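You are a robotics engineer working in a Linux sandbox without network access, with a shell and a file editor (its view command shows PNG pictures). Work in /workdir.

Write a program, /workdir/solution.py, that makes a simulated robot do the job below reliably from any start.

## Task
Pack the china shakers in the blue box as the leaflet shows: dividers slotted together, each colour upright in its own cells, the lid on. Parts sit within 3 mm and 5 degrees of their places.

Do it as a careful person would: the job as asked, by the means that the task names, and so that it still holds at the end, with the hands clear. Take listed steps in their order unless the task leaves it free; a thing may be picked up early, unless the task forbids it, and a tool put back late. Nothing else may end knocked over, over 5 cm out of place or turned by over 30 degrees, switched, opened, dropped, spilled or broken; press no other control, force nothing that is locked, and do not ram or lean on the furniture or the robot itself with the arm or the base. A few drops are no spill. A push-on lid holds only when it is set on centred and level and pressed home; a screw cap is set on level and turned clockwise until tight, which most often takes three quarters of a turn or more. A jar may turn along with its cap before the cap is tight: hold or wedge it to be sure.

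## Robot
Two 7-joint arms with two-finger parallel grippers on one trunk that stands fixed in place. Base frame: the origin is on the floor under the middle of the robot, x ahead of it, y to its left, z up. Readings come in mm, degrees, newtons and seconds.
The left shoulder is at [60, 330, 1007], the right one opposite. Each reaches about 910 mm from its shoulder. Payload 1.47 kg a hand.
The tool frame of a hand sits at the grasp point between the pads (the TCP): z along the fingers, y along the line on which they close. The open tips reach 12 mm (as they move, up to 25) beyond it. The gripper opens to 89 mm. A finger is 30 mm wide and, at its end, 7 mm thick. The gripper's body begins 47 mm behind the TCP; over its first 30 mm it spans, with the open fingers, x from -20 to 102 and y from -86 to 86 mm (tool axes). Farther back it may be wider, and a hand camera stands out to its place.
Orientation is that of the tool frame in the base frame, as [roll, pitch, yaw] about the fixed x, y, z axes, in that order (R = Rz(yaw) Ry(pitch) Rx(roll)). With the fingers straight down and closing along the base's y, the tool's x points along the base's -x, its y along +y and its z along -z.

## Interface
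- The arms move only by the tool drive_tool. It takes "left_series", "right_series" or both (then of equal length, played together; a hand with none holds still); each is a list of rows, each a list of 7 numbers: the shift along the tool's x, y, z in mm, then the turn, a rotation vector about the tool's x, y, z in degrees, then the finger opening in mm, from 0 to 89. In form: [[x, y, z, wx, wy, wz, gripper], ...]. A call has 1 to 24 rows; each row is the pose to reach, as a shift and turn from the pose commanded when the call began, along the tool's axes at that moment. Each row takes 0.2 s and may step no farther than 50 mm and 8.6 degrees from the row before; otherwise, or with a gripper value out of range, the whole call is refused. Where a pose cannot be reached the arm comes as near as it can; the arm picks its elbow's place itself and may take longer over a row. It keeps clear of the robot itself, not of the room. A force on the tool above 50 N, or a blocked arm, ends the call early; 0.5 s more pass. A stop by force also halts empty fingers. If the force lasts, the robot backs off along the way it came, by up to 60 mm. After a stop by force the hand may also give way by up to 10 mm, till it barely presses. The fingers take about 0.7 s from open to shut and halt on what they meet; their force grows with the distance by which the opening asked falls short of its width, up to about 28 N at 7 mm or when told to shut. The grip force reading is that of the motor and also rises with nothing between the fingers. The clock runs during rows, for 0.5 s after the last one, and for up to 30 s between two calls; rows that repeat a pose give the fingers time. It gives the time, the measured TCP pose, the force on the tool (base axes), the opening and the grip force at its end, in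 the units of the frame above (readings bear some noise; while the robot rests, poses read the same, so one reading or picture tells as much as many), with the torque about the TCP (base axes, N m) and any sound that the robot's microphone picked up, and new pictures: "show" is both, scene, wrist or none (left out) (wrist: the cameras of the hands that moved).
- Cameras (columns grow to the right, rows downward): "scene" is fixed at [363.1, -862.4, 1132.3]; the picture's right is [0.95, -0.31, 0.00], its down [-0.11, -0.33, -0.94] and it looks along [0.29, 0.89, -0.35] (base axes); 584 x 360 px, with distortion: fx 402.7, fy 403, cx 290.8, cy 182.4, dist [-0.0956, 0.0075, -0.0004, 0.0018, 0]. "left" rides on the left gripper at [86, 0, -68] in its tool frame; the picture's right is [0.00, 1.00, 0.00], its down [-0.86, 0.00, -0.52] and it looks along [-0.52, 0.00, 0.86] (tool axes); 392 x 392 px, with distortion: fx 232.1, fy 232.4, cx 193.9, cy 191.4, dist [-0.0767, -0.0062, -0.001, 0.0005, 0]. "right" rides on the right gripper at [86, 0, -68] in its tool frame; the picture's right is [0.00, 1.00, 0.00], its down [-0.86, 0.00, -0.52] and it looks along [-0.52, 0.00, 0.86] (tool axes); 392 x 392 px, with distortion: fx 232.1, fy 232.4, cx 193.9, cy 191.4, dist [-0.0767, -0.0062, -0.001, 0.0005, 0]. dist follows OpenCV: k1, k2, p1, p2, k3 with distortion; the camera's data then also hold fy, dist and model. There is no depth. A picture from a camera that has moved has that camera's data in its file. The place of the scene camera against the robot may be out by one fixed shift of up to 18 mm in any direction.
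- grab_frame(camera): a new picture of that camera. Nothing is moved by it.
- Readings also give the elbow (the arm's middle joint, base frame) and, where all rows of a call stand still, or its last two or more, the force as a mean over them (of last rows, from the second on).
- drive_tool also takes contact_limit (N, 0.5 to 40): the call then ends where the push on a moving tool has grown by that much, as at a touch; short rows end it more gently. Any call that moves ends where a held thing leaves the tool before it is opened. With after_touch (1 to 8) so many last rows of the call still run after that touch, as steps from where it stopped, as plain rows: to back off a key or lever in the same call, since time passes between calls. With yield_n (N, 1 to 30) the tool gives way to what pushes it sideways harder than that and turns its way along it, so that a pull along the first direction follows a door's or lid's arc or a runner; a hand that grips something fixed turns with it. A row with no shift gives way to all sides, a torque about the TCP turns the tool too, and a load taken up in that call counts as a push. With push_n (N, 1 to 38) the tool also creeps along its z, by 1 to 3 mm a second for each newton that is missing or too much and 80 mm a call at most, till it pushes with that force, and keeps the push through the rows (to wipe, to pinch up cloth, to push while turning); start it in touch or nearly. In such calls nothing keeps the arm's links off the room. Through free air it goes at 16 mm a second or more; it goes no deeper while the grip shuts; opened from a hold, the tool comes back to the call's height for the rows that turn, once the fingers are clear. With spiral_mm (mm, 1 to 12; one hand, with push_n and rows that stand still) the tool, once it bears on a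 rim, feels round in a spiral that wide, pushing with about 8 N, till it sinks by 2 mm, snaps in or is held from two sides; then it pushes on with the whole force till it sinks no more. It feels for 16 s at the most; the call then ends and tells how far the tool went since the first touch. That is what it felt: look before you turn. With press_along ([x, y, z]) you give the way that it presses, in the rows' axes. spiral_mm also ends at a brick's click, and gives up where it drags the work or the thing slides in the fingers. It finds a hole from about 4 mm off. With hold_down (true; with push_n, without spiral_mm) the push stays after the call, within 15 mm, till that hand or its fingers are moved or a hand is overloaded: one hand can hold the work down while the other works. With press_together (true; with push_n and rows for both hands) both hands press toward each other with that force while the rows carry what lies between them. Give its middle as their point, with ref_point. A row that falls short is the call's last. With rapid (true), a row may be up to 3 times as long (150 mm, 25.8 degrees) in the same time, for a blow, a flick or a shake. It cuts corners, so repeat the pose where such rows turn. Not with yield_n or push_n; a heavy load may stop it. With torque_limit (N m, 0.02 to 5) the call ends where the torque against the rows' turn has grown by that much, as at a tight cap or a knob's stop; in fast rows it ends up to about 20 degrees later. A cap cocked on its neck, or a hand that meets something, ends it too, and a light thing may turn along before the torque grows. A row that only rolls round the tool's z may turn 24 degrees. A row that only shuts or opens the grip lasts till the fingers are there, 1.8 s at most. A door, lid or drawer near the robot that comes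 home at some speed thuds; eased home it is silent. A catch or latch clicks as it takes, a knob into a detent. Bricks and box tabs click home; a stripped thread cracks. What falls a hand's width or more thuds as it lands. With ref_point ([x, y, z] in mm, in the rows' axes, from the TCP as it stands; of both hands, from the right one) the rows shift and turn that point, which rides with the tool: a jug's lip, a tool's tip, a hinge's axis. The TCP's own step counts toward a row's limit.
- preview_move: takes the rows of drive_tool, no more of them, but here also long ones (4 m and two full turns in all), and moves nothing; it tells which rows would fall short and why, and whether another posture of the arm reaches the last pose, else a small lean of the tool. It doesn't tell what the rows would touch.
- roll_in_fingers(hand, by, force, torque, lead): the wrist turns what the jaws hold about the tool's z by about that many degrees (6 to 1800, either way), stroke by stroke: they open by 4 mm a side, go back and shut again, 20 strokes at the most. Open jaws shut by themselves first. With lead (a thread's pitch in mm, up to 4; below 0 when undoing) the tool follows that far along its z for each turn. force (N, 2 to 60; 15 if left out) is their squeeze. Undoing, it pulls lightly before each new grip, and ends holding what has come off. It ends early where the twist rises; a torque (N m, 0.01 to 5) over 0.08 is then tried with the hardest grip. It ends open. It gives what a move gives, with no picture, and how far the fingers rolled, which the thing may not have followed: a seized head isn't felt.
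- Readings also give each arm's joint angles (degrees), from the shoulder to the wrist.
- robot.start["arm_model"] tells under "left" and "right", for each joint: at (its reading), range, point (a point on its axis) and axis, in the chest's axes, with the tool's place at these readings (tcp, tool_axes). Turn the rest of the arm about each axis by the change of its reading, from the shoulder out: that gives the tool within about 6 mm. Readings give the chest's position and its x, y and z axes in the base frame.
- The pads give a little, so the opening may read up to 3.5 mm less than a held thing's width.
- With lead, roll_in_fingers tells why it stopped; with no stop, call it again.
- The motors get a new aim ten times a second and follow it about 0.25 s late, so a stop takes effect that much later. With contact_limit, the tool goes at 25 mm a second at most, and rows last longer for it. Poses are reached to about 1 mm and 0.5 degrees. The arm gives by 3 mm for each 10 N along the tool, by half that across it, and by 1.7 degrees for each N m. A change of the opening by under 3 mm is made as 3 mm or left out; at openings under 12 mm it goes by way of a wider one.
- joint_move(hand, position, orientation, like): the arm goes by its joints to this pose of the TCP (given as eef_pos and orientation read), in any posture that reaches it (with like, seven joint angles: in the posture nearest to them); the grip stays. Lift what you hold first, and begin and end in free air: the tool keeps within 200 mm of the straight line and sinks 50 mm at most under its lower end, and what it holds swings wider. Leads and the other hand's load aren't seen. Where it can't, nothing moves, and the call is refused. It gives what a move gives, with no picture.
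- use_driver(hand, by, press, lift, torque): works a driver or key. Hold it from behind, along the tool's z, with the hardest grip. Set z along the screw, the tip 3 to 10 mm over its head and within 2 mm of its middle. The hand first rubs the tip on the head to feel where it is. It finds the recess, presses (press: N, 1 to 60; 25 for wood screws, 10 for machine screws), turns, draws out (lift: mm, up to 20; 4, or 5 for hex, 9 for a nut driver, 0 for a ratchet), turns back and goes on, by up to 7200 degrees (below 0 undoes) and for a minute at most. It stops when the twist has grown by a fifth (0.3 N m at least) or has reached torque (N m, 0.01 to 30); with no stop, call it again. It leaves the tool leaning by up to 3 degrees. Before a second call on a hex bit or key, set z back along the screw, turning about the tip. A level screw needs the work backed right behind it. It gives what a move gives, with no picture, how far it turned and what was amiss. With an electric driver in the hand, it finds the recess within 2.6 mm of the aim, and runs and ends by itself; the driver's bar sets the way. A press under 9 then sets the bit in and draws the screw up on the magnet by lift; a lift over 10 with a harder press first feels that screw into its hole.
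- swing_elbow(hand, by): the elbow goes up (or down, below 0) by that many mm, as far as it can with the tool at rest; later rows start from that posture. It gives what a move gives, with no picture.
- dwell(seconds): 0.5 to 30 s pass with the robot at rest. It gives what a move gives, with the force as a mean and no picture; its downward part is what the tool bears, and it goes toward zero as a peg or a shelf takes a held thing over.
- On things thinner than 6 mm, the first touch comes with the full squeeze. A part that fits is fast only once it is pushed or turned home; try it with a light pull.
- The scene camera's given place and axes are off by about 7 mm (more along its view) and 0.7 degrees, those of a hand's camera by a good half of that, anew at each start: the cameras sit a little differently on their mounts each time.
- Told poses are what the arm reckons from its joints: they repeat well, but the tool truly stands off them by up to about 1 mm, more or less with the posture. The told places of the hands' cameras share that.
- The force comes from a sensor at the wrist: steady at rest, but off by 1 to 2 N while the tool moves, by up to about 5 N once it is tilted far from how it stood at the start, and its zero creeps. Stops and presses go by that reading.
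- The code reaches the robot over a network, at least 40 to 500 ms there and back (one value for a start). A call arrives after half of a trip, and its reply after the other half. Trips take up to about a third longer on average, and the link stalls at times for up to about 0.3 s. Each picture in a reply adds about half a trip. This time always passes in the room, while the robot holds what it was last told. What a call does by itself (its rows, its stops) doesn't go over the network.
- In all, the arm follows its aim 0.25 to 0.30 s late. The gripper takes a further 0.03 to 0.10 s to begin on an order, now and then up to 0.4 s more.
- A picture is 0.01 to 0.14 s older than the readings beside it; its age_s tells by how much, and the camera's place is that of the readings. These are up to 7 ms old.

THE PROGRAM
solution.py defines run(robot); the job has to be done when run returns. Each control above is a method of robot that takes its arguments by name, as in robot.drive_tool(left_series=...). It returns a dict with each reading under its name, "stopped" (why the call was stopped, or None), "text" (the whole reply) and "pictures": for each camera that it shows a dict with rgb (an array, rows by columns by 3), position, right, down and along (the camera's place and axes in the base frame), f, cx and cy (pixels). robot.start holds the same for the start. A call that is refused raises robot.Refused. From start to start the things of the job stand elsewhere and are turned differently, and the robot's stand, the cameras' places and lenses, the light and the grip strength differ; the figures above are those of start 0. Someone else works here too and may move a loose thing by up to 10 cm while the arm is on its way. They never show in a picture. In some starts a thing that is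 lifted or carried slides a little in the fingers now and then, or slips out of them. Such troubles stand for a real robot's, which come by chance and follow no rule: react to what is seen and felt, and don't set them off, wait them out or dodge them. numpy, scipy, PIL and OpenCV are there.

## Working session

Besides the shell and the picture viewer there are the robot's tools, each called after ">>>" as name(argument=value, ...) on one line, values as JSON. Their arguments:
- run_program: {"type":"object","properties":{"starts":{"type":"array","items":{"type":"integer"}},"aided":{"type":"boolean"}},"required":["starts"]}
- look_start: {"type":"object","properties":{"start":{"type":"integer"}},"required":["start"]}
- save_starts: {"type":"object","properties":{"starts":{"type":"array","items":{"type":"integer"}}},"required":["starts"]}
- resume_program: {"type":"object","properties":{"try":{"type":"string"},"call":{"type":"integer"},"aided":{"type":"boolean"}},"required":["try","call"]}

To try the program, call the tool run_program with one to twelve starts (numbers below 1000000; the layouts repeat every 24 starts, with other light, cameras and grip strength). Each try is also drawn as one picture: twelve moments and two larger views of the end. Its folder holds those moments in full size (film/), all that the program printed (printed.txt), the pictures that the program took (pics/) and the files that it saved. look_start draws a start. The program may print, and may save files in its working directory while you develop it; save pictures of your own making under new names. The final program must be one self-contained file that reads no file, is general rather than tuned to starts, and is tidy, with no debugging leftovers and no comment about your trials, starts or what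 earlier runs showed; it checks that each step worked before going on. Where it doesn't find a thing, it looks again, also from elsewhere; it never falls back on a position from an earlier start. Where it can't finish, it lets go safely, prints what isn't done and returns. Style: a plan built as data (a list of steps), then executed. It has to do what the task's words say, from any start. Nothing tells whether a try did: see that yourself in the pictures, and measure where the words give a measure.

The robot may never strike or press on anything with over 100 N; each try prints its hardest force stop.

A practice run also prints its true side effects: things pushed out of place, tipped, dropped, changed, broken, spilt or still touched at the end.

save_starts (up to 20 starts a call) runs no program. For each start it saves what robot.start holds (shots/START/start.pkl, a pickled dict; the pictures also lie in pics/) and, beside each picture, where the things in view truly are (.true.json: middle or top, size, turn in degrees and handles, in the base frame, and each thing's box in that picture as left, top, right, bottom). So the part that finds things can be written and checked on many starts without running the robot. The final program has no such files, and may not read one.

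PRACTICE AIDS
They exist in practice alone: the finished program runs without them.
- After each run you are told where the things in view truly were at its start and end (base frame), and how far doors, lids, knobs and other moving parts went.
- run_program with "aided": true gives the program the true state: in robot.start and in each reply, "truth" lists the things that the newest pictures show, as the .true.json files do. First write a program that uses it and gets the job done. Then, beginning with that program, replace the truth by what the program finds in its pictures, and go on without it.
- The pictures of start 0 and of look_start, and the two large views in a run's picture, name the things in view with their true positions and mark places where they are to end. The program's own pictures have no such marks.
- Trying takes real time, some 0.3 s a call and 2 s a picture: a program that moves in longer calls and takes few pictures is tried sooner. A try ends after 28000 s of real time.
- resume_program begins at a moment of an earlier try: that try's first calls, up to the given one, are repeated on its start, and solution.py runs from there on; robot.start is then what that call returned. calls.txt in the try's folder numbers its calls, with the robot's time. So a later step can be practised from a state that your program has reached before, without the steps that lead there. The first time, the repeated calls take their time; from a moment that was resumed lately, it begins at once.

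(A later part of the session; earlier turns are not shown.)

```bash
cd /workdir; cat dev/p7_find.py dev/p8_bench.py
```

```text
# --------------------------------------------------------------------------
# Finding things
# --------------------------------------------------------------------------

LAYERS = np.arange(0, 105, 8)


class Plan:
    """Pictures laid onto level planes: what lies in a plane falls on the same spot in all of them."""

    def __init__(self, views, low, high, step=2.5):
        self.views, self.step = views, step
        self.xy = np.dstack(np.meshgrid(*[np.arange(a, b, step) for a, b in zip(low, high)], indexing='ij'))

    def points(self, height):
        return np.dstack([self.xy, np.full(self.xy.shape[:2], TABLE + height)])

    def mean(self, height, values):
        """The mean over the views, the near ones counting most, of what `values` reads at their pixels."""
        points, total, count = self.points(height), 0, 0.05
        for view in self.views:
            pixels = view.project(points)
            weights = sample(view.open, pixels) / (1 + (norm(points - view.eye, axis=2) / 400) ** 4)
            total, count = total + weights * values(view, pixels), count + weights
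        return (total / count).astype(np.float32)

    def tone(self, name, height):
        return self.mean(height, lambda view, pixels: view.tone(name, pixels))

    def volumes(self, names):
        """For each of the tones, its plans at all the heights of LAYERS."""
        layers = [self.mean(height, lambda view, pixels: [view.tone(name, pixels) for name in names]) for height in LAYERS]
        return np.stack(layers, -1)

    def matches(self, pattern, count, spacing, yaws=range(0, 180, 3)):
        """The best places and yaws for a pattern of bands."""
        size = int(max(norm(np.add(band.outer, (0, abs(band.offset)))) for band in pattern) / self.step) + 1
        x, y = np.mgrid[-size:size + 1, -size:size + 1] * self.step
        best, best_yaws = np.full(self.xy.shape[:2], -np.inf), np.zeros(self.xy.shape[:2])
        for yaw in yaws:
            cos, sin = polar(yaw)
            score = 0
            for band in pattern:
                along, across = np.abs(cos * x + sin * y), np.abs(cos * y - sin * x - band.offset)
                outer, inner = ((np.minimum(a - along, b - across) / self.step + 0.5).clip(0, 1)
                                for a, b in (band.outer, band.inner))
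                kernel = (outer - inner).astype(np.float32)
                score += band.weight * cv2.filter2D(band.plan, -1, kernel / kernel.sum(), borderType=cv2.BORDER_CONSTANT)
            best_yaws[score > best] = yaw
            best = np.maximum(best, score)
        return [shift(*self.xy[spot], TABLE) @ turn(z=best_yaws[spot]) for spot in peaks(best, count, spacing / self.step)]


# The area between two rectangles, given by their half sizes, and how much a plan's values count there.
Band = namedtuple('Band', 'plan weight outer inner offset', defaults=((-9, -9), 0))


def peaks(scores, count, spacing):
    """Indices of the highest local maxima."""
    tops = np.argwhere((scores == ndimage.maximum_filter(scores, 2 * int(spacing) + 1)) & (scores > 0.05))
    return [tuple(top) for top in tops[np.argsort(-scores[tuple(tops.T)])[:count]]]


def box_guesses(plan):
    cream, navy = plan.tone('cream', RIM), plan.tone('navy', LEDGE / 2)
    pattern = [Band(cream, 1, (101, 77), (91, 67)), Band(cream, -1, (115, 91), (104, 80)), Band(navy, 1, (108, 84), (101, 77))]
    return [Thing('box', pose) for pose in plan.matches(pattern, 3, 40)]


def lid_guesses(plan):
    navy, tab = plan.tone('navy', BOARD + 44), plan.tone('tab', BOARD + 58)
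    pattern = [Band(navy, 1, (105, 81), (93, 69)), Band(navy, -0.5, (120, 96), (108, 84)),
               Band(navy, -0.5, (90, 66), (78, 54)), Band(tab, 0.5, (6, 21))]
    return [Thing('lid', raised(pose, BOARD - 2)) for pose in plan.matches(pattern, 3, 40)]


def leaflet_guesses(plan):
    low, high = plan.tone('table', 0), plan.tone('pale', 100)
    pattern = [Band(plan.tone('pale', 0) - low, 1, (212, 12), offset=12), Band(low, 1, (212, 12), offset=-12),
               Band(low, 0.5, (240, 8), (212, 8), 0), Band(high, 1, (212, 20), offset=58)]
    return [Thing('leaflet', raised(pose, 2) @ turn(x=60)) for pose in plan.matches(pattern, 3, 40, range(0, 360, 3))]


def board_guesses(plan):
    wood, table = plan.tone('wood', BOARD), plan.tone('table', BOARD)
    half = PLANK.high[0, :2]
    pattern = [Band(wood - table, 1, half, half - 20), Band(table - wood, 1, half + 20, half)]
    return [Thing('board', pose) for pose in plan.matches(pattern, 4, 60)]


def divider_guesses(plan, name):
    """Dividers that stand on a board: the light crest lies between darker strips."""
    half = SHAPES[name].high[0, 0]
    light = plan.mean(BOARD + 40, lambda view, pixels: sample(view.shades[..., 0], pixels))
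    card = plan.tone('card', BOARD + 24)
    pattern = [Band(light, 1, (half, 1.5)), Band(light, -1, (half, 6), (half, 2.5)),
               Band(card, 0.5, (half, 2), (half - 20, 2)), Band(card, -0.5, (half + 20, 2), (half + 3, 2))]
    return [Thing(name, raised(pose, BOARD)) for pose in plan.matches(pattern, 6, 14, np.arange(0, 180, 1.5))]


@functools.lru_cache(None)
def resting_poses(name):
    """Ways in which a shaker may stand, lean or lie, with its middle over the origin and its lowest point at 0."""
    shape = SHAPES[name]
    poses = [turn(z=heading) @ turn(y=tilt) @ shift(*-shape.middle)
             for tilt, count in ((0, 1), (20, 6), (58, 12), (95, 18)) for heading in np.arange(count) * 360 / count]
    return np.array([raised(pose, -apply(pose, shape.skin(8))[:, 2].min()) for pose in poses])


def shaker_guesses(plan, name, volume):
    """Spots that have the shaker's colour from all sides, each with the poses that fill it best."""
    shape = SHAPES[name]
    cell = np.array([plan.step, plan.step, LAYERS[1]])
    near, wide = (ndimage.gaussian_filter(volume, np.array(size) / cell) for size in ((8, 8, 8), (25, 25, 8)))
    skin = shape.skin(15)
    inner, outer = (shape.middle + (skin - shape.middle) * scale for scale in ((0.7, 0.7, 0.85), (1.4, 1.4, 1.2)))
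    offsets = np.array(list(itertools.product(range(-12, 13, 4), range(-12, 13, 4), (0, BOARD, RIM - 2))))
    poses, guesses = resting_poses(name), []

    def share(points, spot):
        places = (points @ poses[:, :3, :3].transpose(0, 2, 1) + poses[:, None, :3, 3])[:, None] + offsets[:, None]
        return ndimage.map_coordinates(volume, np.moveaxis(places / cell + (*spot, 0), -1, 0), order=1).mean(2)

    for spot in peaks((near - 0.7 * wide)[..., 2:-2].max(2), 6, 22 / plan.step):
        scores = share(inner, spot) - 0.7 * share(outer, spot)
        order = np.argsort(-scores.max(1))
        reverse = next((k for k in order if poses[k, :3, 2] @ poses[order[0], :3, 2] < -0.5), 0)
        for k in {0, reverse, *order[:2]}:
            if scores[k].max() > max(0.3, 0.7 * scores.max()):
                guesses.append(Thing(name, shift(*np.r_[plan.xy[spot], TABLE] + offsets[scores[k].argmax()]) @ poses[k]))
    return guesses


# --------------------------------------------------------------------------
# The bench: what is where, and how the hands get about
# --------------------------------------------------------------------------

COUNTS = {'box': 1, 'leaflet': 1, 'board': 2, 'lid': 1, 'short divider': 3, 'long divider': 2, **dict.fromkeys(SHAKERS, 2)}
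CRUISE = TABLE + 90


class Bench:
    def __init__(self, robot):
        spots = bare_spots(robot.start['pictures']['scene'])
        self.hands = [Hand(robot, side, Balance(spots)) for side in ('left', 'right')]
        self.views = [View(hand, robot.start['pictures'][hand.side]) for hand in self.hands]
        self.table = Table(self.hands, spots)
        for view in self.views:
            self.table.add(view)
        self.things, self.clips, self.mishaps = [], [], []
        self.active = None
        self.workers = []

    def all(self, *names):
        return [thing for thing in self.things if thing.name in names]

    def loose(self, *names):
        return [thing for thing in self.all(*names) if not thing.packed]

    @property
    def box(self):
        return self.all('box')[0]

    @property
    def standing(self):
        """Everything that is not in a hand."""
        return [thing for thing in self.things if all(thing is not hand.load for hand in self.hands)]

    def in_box(self, thing):
        return (np.abs(apply(inv(self.box.pose), thing.middle)[:2]) < (98, 74)).all()

    def board_depth(self, points):
        """How far inside a board's edge the points lie, as seen from above."""
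        depths = [(PLANK.high[0, :2] - np.abs(apply(inv(board.pose), points)[..., :2])).min(-1) for board in self.all('board')]
        return np.max(depths + [np.full(points.shape[:-1], -np.inf)], axis=0)

    def unsteady(self, shaker):
        return shaker.tilt > 7 or abs(self.board_depth(shaker.middle)) < 8

    def contents(self):
        return [thing for thing in self.standing if thing.name in HANDLING and thing is not self.box and self.in_box(thing)]

    def place_box(self, pose):
        """Note a new place of the box, and so of all that is in it."""
        motion = pose @ inv(self.box.pose)
        for thing in self.contents() + [self.box]:
            thing.pose = motion @ thing.pose

    def clearance(self, points, skip=(), most=25.0):
        """The least distance of the points from the table and the things on it."""
        least = min(most, points[:, 2].min() - TABLE, self.table.room.depth(points).min() + 20)
        for thing in self.standing + self.clips:
            near = points[points[:, 2] < thing.middle[2] + thing.shape.radius + least]
            near = near[norm(near - thing.middle, axis=1) < thing.shape.radius + least]
            if len(near) and thing not in skip:
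                least = min(least, thing.distance(near).min())
        return least

    # Getting about

    def bulk(self, hand, pose):
        points = hand.skin(pose, max(hand.gap, hand.order))
        return np.vstack([points, hand.load.at(pose @ hand.grip).skin(12)]) if hand.load else points

    def aloft(self, hand, pose):
        """The pose, raised till the hand and its load are above all the parts."""
        for _ in range(2):
            pose = hand.eased(raised(pose, max(0, CRUISE - self.bulk(hand, pose)[:, 2].min())))
        return pose

    def travel(self, hand, goal):
        """Go up, across, and gently down to a pose."""
        self.use(hand)
        start, end = self.aloft(hand, hand.pose), self.aloft(hand, goal)
        needed = min(self.clearance(self.bulk(hand, pose), most=12) for pose in (start, end)) - 1
        for back, rise in itertools.product((0, 60, 120), (0, 30, 80)):
            vias = [hand.eased(shift(*-polar(hand.heading(pose), back), rise) @ pose) for pose in (start, end)]
            goals = [start, *vias, end]
            across = [pose for a, b in zip(goals, goals[1:]) for pose in hand.way(a, b)]
            if all(self.clearance(self.bulk(hand, pose)) > needed for pose in across):
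                hand.move(*[pose for pose, before in zip(goals, [hand.pose] + goals) if max(apart(pose, before)) > 0.5] or [end])
                hand.raise_elbow()
                if max(apart(goal, end)) > 0.5:
                    hand.move(goal, step=5, contact_limit=6)
                return
        raise Trouble(f'the {hand.side} hand has no free way')

    def use(self, hand):
        """Only one arm works at a time."""
        if self.active not in (None, hand):
            self.park(self.active)
        self.active = hand

    def park(self, hand):
        self.travel(hand, hand.rest)
        self.active = None

    # Looking

    def look_at(self, hand, point, spins, distance):
        """Pictures of a point from several sides, as far as there is room for them."""
        views = []
        for spin in sorted(spins, key=lambda spin: -spin * hand.spin(hand.pose)):
            pose = self.aloft(hand, hand.aimed(point, spin, distance))
            if hand.strain(pose) < np.inf and self.clearance(self.bulk(hand, pose)) > 15:
                self.travel(hand, pose)
                views.append(hand.look())
        return views

    def nearest_hand(self, point):
        return min(self.workers, key=lambda hand: norm(point - hand.shoulder))

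    def survey(self, least_gain):
        """Look over the table till a further picture would tell little."""
        for _ in range(24):
            wanted, options = self.table.wanted(), []
            for hand in self.hands:
                field = hand.open_field()
                options += [(gain(hand, pose, field, *wanted), hand, pose) for pose in lookouts(hand, self.table)]
            options = [option for option in options if option[0] > least_gain]
            if not options:
                break
            _, hand, pose = max(options, key=lambda option: option[0] * (1 if option[1] is self.active else 0.6))
            hand.order = 0.0
            self.travel(hand, pose)
            self.views.append(hand.look())
            self.table.add(self.views[-1])

    def plan_view(self, step):
        cells = GRID[self.table.top.depth(GRID) > -55]
        cells = cells[norm(cells[:, None] - self.table.shoulders, axis=2).min(1) < 1000]
        return Plan(self.views, cells.min(0)[:2], cells.max(0)[:2], step)

    def views_of(self, thing, count=8):
        views = [view for view in self.views if view.shows(thing.skin(15)).mean() > 0.3]
        return sorted(views, key=lambda view: norm(view.eye - thing.middle))[:count]

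    def overlaps(self, thing):
        core = thing.middle + 0.8 * (thing.skin(10) - thing.middle)
        return any((other.distance(core) < 1).mean() > 0.3 for other in self.standing)

    def rests(self, shaker):
        """Whether it is borne by something, and not sunk into anything."""
        return abs(self.clearance(shaker.skin(5))) < 5 and self.table.top.depth(shaker.middle) > -20

    def missing(self, name):
        return COUNTS[name] - len(self.all(name))

    def confirm(self, guesses, freedom, reaches, least):
        """Fit each guess, and keep the best of those whose outline is really there."""
        found = []
        for thing in guesses:
            views = self.views_of(thing)
            if views and not self.overlaps(thing):
                fit({thing: freedom}, views, self.standing, reaches)
                share, count = support(thing, views, self.standing)
                share *= count / (count + 20)
                if thing.name in SHAKERS:
                    share *= min(1.0, filling(thing, views, self.standing) / 0.7) * self.rests(thing)
                found.append(((share - least) * thing.shape.radius, thing))
        for merit, thing in sorted(found, key=lambda pair: -pair[0]):
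            if merit > 0 and self.missing(thing.name) and not self.overlaps(thing):
                self.things.append(thing)

    def calibrate(self):
        """Look at the box from three sides with each hand, and find from that how the cameras sit."""
        close = []
        for hand in sorted(self.hands, key=lambda hand: hand is not self.active):
            hand.order = 0.0
            close += self.look_at(hand, self.box.middle, (-100, 0, 100), 270)
        self.views += close
        views = [view for view in self.views if view.gap > 88 or norm(view.eye - self.box.middle) < 450 or view in close]
        self.box.pose = raised(self.box.pose, TABLE - self.box.pose[2, 3])
        fit({self.box: doubt((20, 20, 0.01), (0.1, 0.1, 10))}, views, (), (12, 8, 5, 3, 2), self.hands)
        LOG('calib', np.array([10 * support(self.box, [view])[0] for view in close]), *[np.r_[h.offset, h.fix[:3, 3], turn_of(h.fix)] for h in self.hands])
        if any(share < 0.45 and count > 40 for share, count in (support(self.box, [view]) for view in close)):
            raise Trouble('the pictures of the box do not agree')
        self.workers = [hand for hand in self.hands if sum(view.hand is hand for view in close) > 1]

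    def find_closed_box(self, box):
        """With the lid on it, the box shows little more than its foot."""
        self.confirm([Thing('lid', raised(box.pose, height)) for height in (LEDGE, RIM)], LOOSE, (10, 6, 3, 2), 0.55)
        if self.all('lid'):
            self.things.append(box.at(box.pose))

    def find_large_things(self):
        plan = self.plan_view(4.0)
        self.confirm(box_guesses(plan), ON_TABLE, (10, 6, 3, 2), 0.25)
        self.confirm(leaflet_guesses(plan), LOOSE, (10, 6, 3, 2), 0.45)
        self.confirm(board_guesses(plan), ON_TABLE, (8, 4, 2), 0.3)
        self.confirm(lid_guesses(plan), LOOSE, (10, 6, 3, 2), 0.45)
        for board in self.all('board'):
            self.table.bears(board)

    def find_parts(self, steps):
        seats = [Thing(step.part, self.box.pose @ step.place) for step in steps]
        self.confirm([seat for seat in seats if seat.name in DIVIDERS], LOOSE, (4, 3, 2), 0.55)
        plan = self.plan_view(2.0)
        self.confirm([guess for name in DIVIDERS if self.missing(name) for guess in divider_guesses(plan, name)], LEVEL, (3, 2), 0.45)
        plan = self.plan_view(4.0)
        points = np.stack([plan.points(height) for height in LAYERS], 2)
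        free = np.dstack([self.table.top.depth(plan.xy) > -55] * len(LAYERS))
        for thing in self.standing:
            near = norm(points - thing.middle, axis=-1) < thing.shape.radius + 5
            free[near] &= thing.distance(points[near]) > (0 if thing.name == 'board' else 4)
        guesses = [guess for name, volume in zip(SHAKERS, plan.volumes(SHAKERS)) if self.missing(name)
                   for guess in shaker_guesses(plan, name, volume * free)]
        self.confirm(guesses + [seat for seat in seats if seat.name in SHAKERS], LOOSE, (6, 4, 3, 2), 0.5)
        for thing in self.standing:
            if thing.name in SHAKERS and not thing.packed:
                self.refine(thing, self.views_of(thing))

    def refine(self, thing, views):
        """Fit a loose part anew; a shaker that nearly stands upright does so exactly."""
        fit({thing: LOOSE}, views, self.standing, (3, 2))
        if thing.name in SHAKERS:
            axis = UP if thing.tilt < 7 else thing.pose[:3, 2]
            thing.pose = shift(*thing.middle) @ turn(z=bearing(axis)) @ turn(y=angle_between(UP, axis)) @ shift(*-thing.shape.middle)
            if thing.tilt < 7:
                fit({thing: LEVEL}, views, self.standing, (2,))

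    def face_box(self, before):
        """The box looks the same from both sides: its front is where it was, or else towards the robot."""
        back = self.box.pose[:3, 3] if before is None else before[:3, 1]
        self.box.pose = self.box.pose @ turn(z=180 * (self.box.pose[:2, 1] @ back[:2] < 0))

    def take_stock(self, begun):
        """Find everything anew, also in the places of the steps begun.  What is missing is looked for from further places."""
        if self.things:
            self.views = []
            self.table.renew()
        old_box = self.box if self.all('box') else None
        kept = [thing for thing in self.things if thing.packed]
        for least_gain in (22, 9, 3):
            self.survey(least_gain)
            self.things = []
            if any(step.part == 'lid' for step in begun):
                self.find_closed_box(old_box)
            self.find_large_things()
            if not self.all('box'):
                continue
            if not self.workers:
                self.calibrate()
                self.things = []
                self.find_large_things()
            self.face_box(old_box and old_box.pose)
            for thing in kept:
                thing.pose = self.box.pose @ inv(old_box.pose) @ thing.pose
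            self.things += kept
            old_box = self.box
            self.find_parts(begun)
            LOG('stock', least_gain, len(self.views), {name: self.missing(name) for name in COUNTS if self.missing(name)}, self.hands[0].reply['t'])
            if not any(map(self.missing, COUNTS)):
                break
        if not self.all('box'):
            self.things = kept + [old_box] * bool(old_box)
            raise Trouble('the box is not to be seen')
        self.clips = self.clips or [Thing('clips', thing.pose, Blocks([slab(thing.shape.high[0, 0], 5, 0, 14)]))
                                    for thing in self.all(*DIVIDERS)]

    def find_box(self, hand):
        """Find the box near where it was."""
        before = self.box.pose
        for spins in ((hand.spin(hand.pose),), (-70, 70)):
            views = self.look_at(hand, self.box.middle, spins, 330)
            guesses = box_guesses(Plan(views, before[:2, 3] - 260, before[:2, 3] + 260, 4.0)) if views else []
            for box in guesses:
                loads = [hand.load] * bool(hand.load)
                fit({box: ON_TABLE}, views, loads, (10, 6, 3, 2))
                share, count = support(box, views[-1:], loads)
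                LOG('find_box', xyyaw(box.pose), share, count)
                if share > 0.5 and count > 60:
                    self.place_box(box.pose @ turn(z=180 * (box.pose[:3, 1] @ before[:3, 1] < 0)))
                    return
        raise Trouble('the box is no longer where it was')

    def measure_box(self, views):
        """Correct the box's place by close pictures; tells whether it is still there."""
        box = self.box.at(self.box.pose)
        others = [box] + [thing for thing in self.things if thing is not self.box]
        fit({box: doubt((5, 5, 1), (0.15, 0.15, 3))}, views, others, (8, 5, 3, 2))
        share, count = support(box, views, others)
        LOG('measure_box', xyyaw(box.pose) - xyyaw(self.box.pose), round(share, 2), count, TRUTH(box), view=views[-1])
        if share < 0.5 or count < 30:
            return False
        self.place_box(box.pose)
        return True
```

```bash
cd /workdir; cat dev/p9_moves.py; cat dev/z_debug.py
```

```text
# --------------------------------------------------------------------------
# Choosing grasps and places
# --------------------------------------------------------------------------

# A way to hold a part: the tool's pose in the part's frame, the part's width there, and the opening to come with.
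Grasp = namedtuple('Grasp', 'pose width opening cost')

# How a kind of part is handled: its grasps; the turns that leave it as it is; by how many degrees the fingers may
# be off when they shut, and the point along them about which it then tips; how freely a picture may shift it
# between them; how far over its place it is lined up, and how far of that it goes into the box; the force that
# presses it home; and how near it has to come.
Handling = namedtuple('Handling', 'grasps turns give pivot play hover depth press tolerance')

# A part to be taken by a hand, with the tool's pose in the part's frame as it stands, and where it is to go.
Move = namedtuple('Move', 'cost hand part grasp turn goal')
NO_MOVE = Move(np.inf, *[None] * 5)


def pinch(point, lean, depth, width, room, cost=0.0):
    """The fingers reach `depth` beyond the point, leaning about the line on which they shut."""
    pose = shift(*point) @ turn(y=lean) @ FINGERS_DOWN @ shift(z=depth - tip_depth(width))
    return Grasp(pose, width, width + 2 * room, cost)


def head_grasps(shape):
    deep = [(lean, 13 - abs(lean) / 6, 0) for lean in range(-24, 25, 6)]
    shallow = [(lean, 8 - abs(lean) / 15, 1.5) for lean in range(-60, 61, 6)]
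    return [pinch((0, 0, 56), lean, depth, 2 * shape.width_at(shape.band), 7, cost) for lean, depth, cost in deep + shallow]


def body_grasps(shape):
    return [pinch((0, 0, height), lean, 7, 2 * shape.width_at(height - 4), 8, abs(height - 24) / 8)
            for height in (22, 30) for lean in range(-115, 116, 5) if abs(lean) > 25]


def end_grasps(shape):
    grasp = pinch((0, 0, 0), 0, 6, shape.height, 7, 3)
    return [grasp._replace(pose=shift(*shape.middle) @ turn(z=90) @ turn(x=side) @ grasp.pose) for side in (-90, 90)]


def divider_grasps(along):
    return [pinch((x, 0, 26), lean, 12 - abs(lean) / 3, 3, 5.5, abs(x - along[0]) / 6) for x in along for lean in range(-24, 25, 8)]


def tab_grasps():
    grasps = [pinch((0, 0, LID_TOP + 10), lean, 7 - abs(lean) / 4, 12, 8) for lean in range(-24, 25, 8)]
    return [grasp._replace(pose=turn(z=90) @ grasp.pose) for grasp in grasps]


def wall_grasps():
    """Grasps of the box's collar, each at the middle of a cell."""
    walls = [(x, 75.5, 0) for x in (-24.5, 24.5, -73.5, 73.5)] + [(y, 99.5, 90) for y in (0, -49, 49)]
    grasps = [(pinch((along, out, RIM - 6), lean, 8 - abs(lean) / 4, 3, 5.5, abs(along) / 30), yaw)
              for along, out, yaw in walls for lean in (-12, 0, 12)]
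    return [grasp._replace(pose=turn(z=yaw) @ grasp.pose @ turn(z=side)) for grasp, yaw in grasps for side in HALVES]


ROUND, HALVES = range(0, 360, 15), (0, 180)
HANDLING = {'long divider': Handling(divider_grasps((6, -6)), HALVES, 8, 37, 0.8, 49, RIM - FLOOR, 12, 3.5),
            'short divider': Handling(divider_grasps((0,)), HALVES, 8, 37, 0.8, 49, RIM - FLOOR, 15, 3.5),
            'lid': Handling(tab_grasps(), HALVES, 12, PINCH, 1, 64, RIM - LEDGE, 35, 4),
            'box': Handling(wall_grasps(), HALVES, 0, PINCH, 0, 0, 0, 0, 0),
            **{name: Handling(head_grasps(shape), ROUND, 0, PINCH, 0.05, 49, RIM - FLOOR, 0, 2.3) for name, shape in SHAKERS.items()}}


def easiest(bench, hand, poses, costs, gap, skip, lift=0.0, bound=np.inf):
    """The cost and index of the tool pose that is easiest to reach, also `lift` higher, and has most room."""
    poses = np.array(poses)
    costs = costs + np.maximum(hand.strain(poses), hand.strain(raised(poses, lift)))
    for mishap in bench.mishaps:
        costs = costs + 6 * (np.abs(poses - mishap)[:, :3] < (0.3, 0.3, 0.3, 15)).all((1, 2))
    best = bound, None
    for k in np.argsort(costs)[:60]:
        if costs[k] >= best[0]:
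            break
        room = min(bench.clearance(hand.skin(raised(poses[k], height), gap), skip, 8) for height in (0, 12))
        cost = costs[k] + (8 - room) ** 2 / 12 if room > 1 else np.inf
        if cost < best[0]:
            best = cost, k
    return best if best[1] is not None else (np.inf, None)


def best_pick(bench, hand, part, grasp, bound=np.inf):
    """The cost of taking the part so, and the turn about its z with which to do it."""
    handling = HANDLING[part.name]
    options = list(itertools.product(handling.turns, range(0, handling.give + 1, 2)))
    poses = [hand.leant(part.pose @ turn(z=angle) @ grasp.pose, give, handling.pivot) for angle, give in options]
    skip = [part] + [clips for clips in bench.clips if part.name in DIVIDERS]
    cost, k = easiest(bench, hand, poses, np.array(options)[:, 1] / 2 + grasp.cost, grasp.opening, skip, 0, bound)
    return cost, None if k is None else options[k][0]


def release_gap(width):
    return max(width + 8, 14)


def best_seat(bench, hand, part, grasp, place, bound=np.inf):
    """The cost of putting the part in its place with this grasp, and its pose there in the box's frame."""
    handling = HANDLING[part.name]
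    seats = [place @ turn(z=angle) for angle in handling.turns]
    poses = [bench.box.pose @ seat @ grasp.pose for seat in seats]
    cost, k = easiest(bench, hand, poses, 0.0, release_gap(grasp.width), [part], handling.depth + 3, bound)
    return cost, None if k is None else seats[k]


def packing_move(bench, parts, place):
    """The easiest way to bring one of the parts straight to its place."""
    best = NO_MOVE
    for part, hand in itertools.product(parts, bench.workers):
        extra = part.tilt / 10 + (hand is not bench.active) + norm(part.middle - hand.shoulder) / 50
        for grasp in sorted(HANDLING[part.name].grasps, key=lambda grasp: grasp.pose[2, 2]):
            put, seat = best_seat(bench, hand, part, grasp, place, best.cost - extra)
            if seat is not None:
                take, angle = best_pick(bench, hand, part, grasp, best.cost - extra - put)
                if angle is not None:
                    best = Move(extra + put + take, hand, part, grasp, angle, seat)
    return best


def free_spots(bench, part, keep_out, room):
    """Level places with so much room around them, and their costs: the nearer to things or to the table's edge, the more."""
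    spots = GRID[::2, ::2].reshape(-1, 3)
    spots = spots[bench.table.top.depth(spots) > 40 + room / 2]
    inside = bench.board_depth(spots)
    spots[inside > 0, 2] = TABLE + BOARD
    others = [thing for thing in bench.standing + bench.clips + keep_out if thing is not part and thing.name != 'board']
    free = np.min([thing.distance(spots + 12 * UP) for thing in others], axis=0)
    chosen = (np.abs(inside) > 0.7 * room) & (free > room) & (norm((spots - bench.box.middle)[:, :2], axis=1) > 90)
    costs = np.maximum(70 - free, 0) / 15 + np.maximum(150 - bench.table.top.depth(spots), 0) / 20
    return spots[chosen], costs[chosen]


def best_set_down(bench, hand, part, grasp, poses, costs, bound=np.inf):
    """The cost of setting the part down in the easiest of these poses, and that pose."""
    cost, k = easiest(bench, hand, poses @ grasp.pose, costs, release_gap(grasp.width), [part], 15, bound)
    return cost, None if k is None else poses[k]


def spot_poses(bench, part, spots, costs, tilts):
    """Poses of a shaker resting at the spots, with these tilts and any yaw."""
    ways = [turn(z=yaw) @ turn(y=tilt) @ shift(*-part.shape.middle) for tilt in tilts for yaw in ROUND]
    ways = np.array([raised(way, -apply(way, part.shape.skin(5))[:, 2].min()) for way in ways])
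    poses = np.array([shift(*spot) @ ways for spot in spots]).reshape(-1, 4, 4)
    return poses, np.add.outer(costs, np.repeat(np.abs(np.subtract(tilts, tilts[0])) / 3, len(ROUND))).ravel()


def standing_move(bench, part, spots, costs):
    """The easiest way to stand a shaker upright at one of the spots."""
    best = NO_MOVE
    poses, costs = spot_poses(bench, part, spots, costs, (0, -9, 9))
    grasps = HANDLING[part.name].grasps + body_grasps(part.shape) * bool(part.tilt > 25)
    for hand, grasp in itertools.product(bench.workers if len(poses) else (), grasps):
        least = (costs + hand.strain(poses @ grasp.pose)).min()
        take, angle = best_pick(bench, hand, part, grasp, best.cost - least) if least < best.cost else (np.inf, None)
        if angle is not None:
            put, goal = best_set_down(bench, hand, part, grasp, poses, costs, best.cost - take)
            if goal is not None:
                best = Move(take + put, hand, part, grasp, angle, goal)
    return best


def laying_move(bench, part, keep_out):
    """A way to lay a shaker down elsewhere, so that it can be stood up from there."""
    picks = [(hand, grasp, *best_pick(bench, hand, part, grasp))
             for hand in bench.workers for grasp in body_grasps(part.shape) + end_grasps(part.shape)]
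    picks = sorted((pick for pick in picks if pick[2] < np.inf), key=lambda pick: pick[2])
    spots, costs = free_spots(bench, part, keep_out, 45)
    costs = costs + np.abs(norm(spots[:, None] - bench.table.shoulders, axis=2) - 620).min(1) / 30
    bench.things.remove(part)
    try:
        for spot, heading in itertools.product(spots[np.argsort(costs)[:8]], range(0, 360, 45)):
            lying = part.at(shift(*spot) @ turn(z=heading) @ turn(y=95) @ shift(*-part.shape.middle))
            lying.pose = raised(lying.pose, spot[2] - lying.skin(5)[:, 2].min())
            goals = np.array([lying.pose @ turn(z=angle) for angle in HALVES])
            best = NO_MOVE
            for hand, grasp, take, angle in picks:
                put, goal = best_set_down(bench, hand, part, grasp, goals, 0.0, best.cost - take)
                if goal is not None:
                    best = Move(take + put, hand, part, grasp, angle, goal)
            if best.hand and standing_move(bench, lying, spot[None], np.zeros(1)).hand:
                return best
    finally:
        bench.things.append(part)
    return NO_MOVE


def relay_move(bench, part, keep_out=()):
    """A way to get a shaker upright, at a free spot from where it can be packed."""
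    packers = [hand for hand in bench.workers if norm((bench.box.middle - hand.shoulder)[:2]) < 715]
    spots, costs = free_spots(bench, part, list(keep_out), 35)
    reach = np.min([norm((spots - hand.shoulder)[:, :2], axis=1) for hand in packers or bench.workers], axis=0)
    costs = costs + np.maximum(reach - 690, 0) / 15 + norm(spots - part.middle, axis=1) / 150
    move = standing_move(bench, part, spots, costs)
    return move if move.hand or part.tilt < 25 else laying_move(bench, part, list(keep_out))


def takers(bench, part):
    """Each hand and grasp with which the part can be reached, and the strain of that."""
    handling = HANDLING[part.name]
    options = list(itertools.product(handling.turns, (0, handling.give)))
    return [(hand, grasp.pose, min(hand.strain(hand.leant(part.pose @ turn(z=angle) @ grasp.pose, give)) for angle, give in options))
            for hand in bench.workers for grasp in handling.grasps]


def awkwardness(bench, poses, steps):
    """How hard it is for the arms to do the steps with the box in each of these poses."""
    total = np.zeros(len(poses))
    for name, place in steps:
        handling, parts = HANDLING[name], bench.loose(name)
        if name in SHAKERS:
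            hand = bench.nearest_hand(np.mean([part.middle for part in bench.loose(*SHAKERS) or [bench.box]], axis=0))
            total += (np.maximum(norm((poses @ place)[:, :2, 3] - hand.shoulder[:2], axis=1) - 740, 0) / 45) ** 3
            continue
        worst = np.zeros(len(poses))
        for part in parts:
            ways = [strain + hand.strain(raised(poses @ place @ turn(z=angle) @ grasp, handling.depth + 3))
                    for hand, grasp, strain in takers(bench, part) if strain < np.inf for angle in handling.turns]
            worst = np.maximum(worst, np.min(ways or [np.zeros(len(poses))], axis=0))
        total += worst
    return total


def box_way(bench, steps, stuck):
    """The poses by which to slide the box to a better place, or clear of stuck shakers, and the shakers in the way."""
    box = bench.box
    changes = np.array(list(itertools.product(range(-160, 161, 16), range(-160, 161, 16), range(-48, 49, 12))))

    def moved(change):
        return shift(*change[:2]) @ box.pose @ turn(z=change[2])

    def gaps(pose):
        return np.array([box.at(pose).distance(points).min() for points in skins] + [bench.table.top.depth(apply(pose, feet)).min() + 10])

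    poses = np.array([moved(change) for change in changes])
    costs = awkwardness(bench, poses, steps)
    for shaker in stuck:
        costs += 2 * np.maximum(45 - BOX.distance((inv(poses) @ np.r_[shaker.middle, 1])[:, :3]), 0)
    costs += 4 * changes.any(1) + norm(changes[:, :2], axis=1) / 16 + np.abs(changes[:, 2]) / 12
    others = [thing for thing in bench.standing if thing is not box and thing not in bench.contents()]
    skins = [points[points[:, 2] < points[:, 2].min() + RIM] for points in (thing.skin(10) for thing in others)]
    feet = corners(BOX.low.min(0), BOX.high.max(0))
    needed = np.array([10 if thing.name in SHAKERS and thing not in stuck else -3 for thing in others] + [0])
    needed = np.maximum(needed, np.minimum(gaps(box.pose) - 1, 8))
    best = np.inf, [], []
    for k in np.argsort(costs)[:1500]:
        if costs[k] >= best[0]:
            break
        if not changes[k].any():
            return [], []
        blocked = np.zeros(len(needed), bool)
        for part in (1, 0.5, 0.75, 0.25, 0):
            blocked |= gaps(moved(part * changes[k])) < needed
            in_way = [thing for thing, hit in zip(others, blocked) if hit]
            cost = costs[k] + sum((2 + 3 * (thing.tilt < 25)) if thing.name in SHAKERS and thing not in stuck else np.inf
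                                  for thing in in_way)
            if blocked[-1] or cost >= best[0]:
                break
        else:
            count = int(np.abs(changes[k]).max() / 3)
            best = cost, [moved(changes[k] * part) for part in np.linspace(0, 1, count + 1)], in_way
    return best[1:]


def sliding_move(bench, way):
    """The easiest way to take the box by its collar and lead it along the way."""
    best = NO_MOVE
    for hand, grasp in itertools.product(bench.workers, HANDLING['box'].grasps):
        take, angle = best_pick(bench, hand, bench.box, grasp, best.cost)
        if angle is not None:
            poses = np.array(way) @ turn(z=angle) @ grasp.pose
            cost = take + hand.strain(poses).max() + (hand is not bench.active)
            if cost < best.cost and all(bench.clearance(hand.skin(pose, 3), [bench.box] + bench.contents()) > 2 for pose in poses[::5]):
                best = Move(cost, hand, bench.box, grasp, angle, way[-1])
    return best


import pickle, time, traceback
np.set_printoptions(precision=1, suppress=True, linewidth=250)
DBG = dict(out=open('dbg.txt', 'w'), snaps=[], count=0, truth=[], bench=None, t0=time.process_time())
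def xyyaw(T): return np.r_[T[:3, 3], bearing(T[:3, 0])]
def LOG(*a, view=None):
    b = DBG['bench']
    tag = ''
    if view is not None:
        tag = f'#{len(DBG["snaps"])} '
        h = view.hand
        DBG['snaps'].append(dict(label=' '.join(map(str, a[:2])), pic=view.number, side=h.side, fix=h.fix, offset=h.offset, gap=view.gap, shade=np.median(h.balance.votes or [(4.85, 0.06, -0.05)], axis=0),
                                 things=[(t.name, t.pose, bool(t.packed), t is h.load) for t in b.things], truth=view.truth))
    print(tag + ' '.join(' '.join(str(x).split()).replace('[ ', '[').replace(' ]', ']') for x in a), file=DBG['out'], flush=True)
def TRUTH(part):
    c = [t for t in DBG['truth'] or [] if t['name'].startswith(part.name) and ('box' not in t['name']) or part.name == 'box' and 'box' in t['name']]
    if not c: return ''
    t = min(c, key=lambda t: norm(np.array(t['centre']) - part.middle))
    return f"true{np.array(t['centre']) - part.middle} t{t.get('tilt')}" + (f" y{(t['yaw'] - xyyaw(part.pose)[3] + 90) % 180 - 90:.1f}" if part.name not in SHAKERS else '')
_view = View.__init__
def _init(self, hand, picture):
    _view(self, hand, picture); self.number = DBG['count']; self.truth = DBG['truth']
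View.__init__ = _init
_bench = Bench.__init__
def _binit(self, robot):
    DBG['bench'] = self; _bench(self, robot)
Bench.__init__ = _binit
class _Robot:
    def __init__(s, r): s.r = r; s.start = r.start; s.Refused = r.Refused
    def __getattr__(s, n):
        f = getattr(s.r, n)
        def call(**k):
            r = f(**k)
            if n == 'grab_frame': DBG['count'] += 1; DBG['truth'] = r.get('truth')
            for l in r.get('text', '').split('\n'):
                if 'sound' in l.lower() or 'heard' in l.lower(): LOG('SOUND', l[:200])
            return r
        return call
_run = run
def run(robot):
    try:
        _run(_Robot(robot))
    except BaseException:
        LOG(traceback.format_exc()); print(traceback.format_exc()[-400:])
    LOG('cpu', round(time.process_time() - DBG['t0']))
    pickle.dump(DBG['snaps'], open('snaps.pkl', 'wb'))
def PLACE(part):
    T = DBG['truth'] or []
    c = [t for t in T if t['name'].startswith(part.name) and 'box' not in t['name']]
    b = [t for t in T if t['name'] == 'blue shaker box']
    if not c or not b: return ''
    t = min(c, key=lambda t: norm(np.array(t['centre']) - part.middle))
    p = apply(inv(shift(*b[0]['centre']) @ turn(z=b[0]['yaw'])), t['centre'])
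    odd = {'long divider': (0, .5), 'short divider': (0, 0)}.get(part.name, (.5, 0))
    return f"TRUE{np.r_[p[:2] - (np.round(p[:2] / 49 - odd) + odd) * 49, p[2] + 19 - part.shape.middle[2]]} t{t.get('tilt')}"
```

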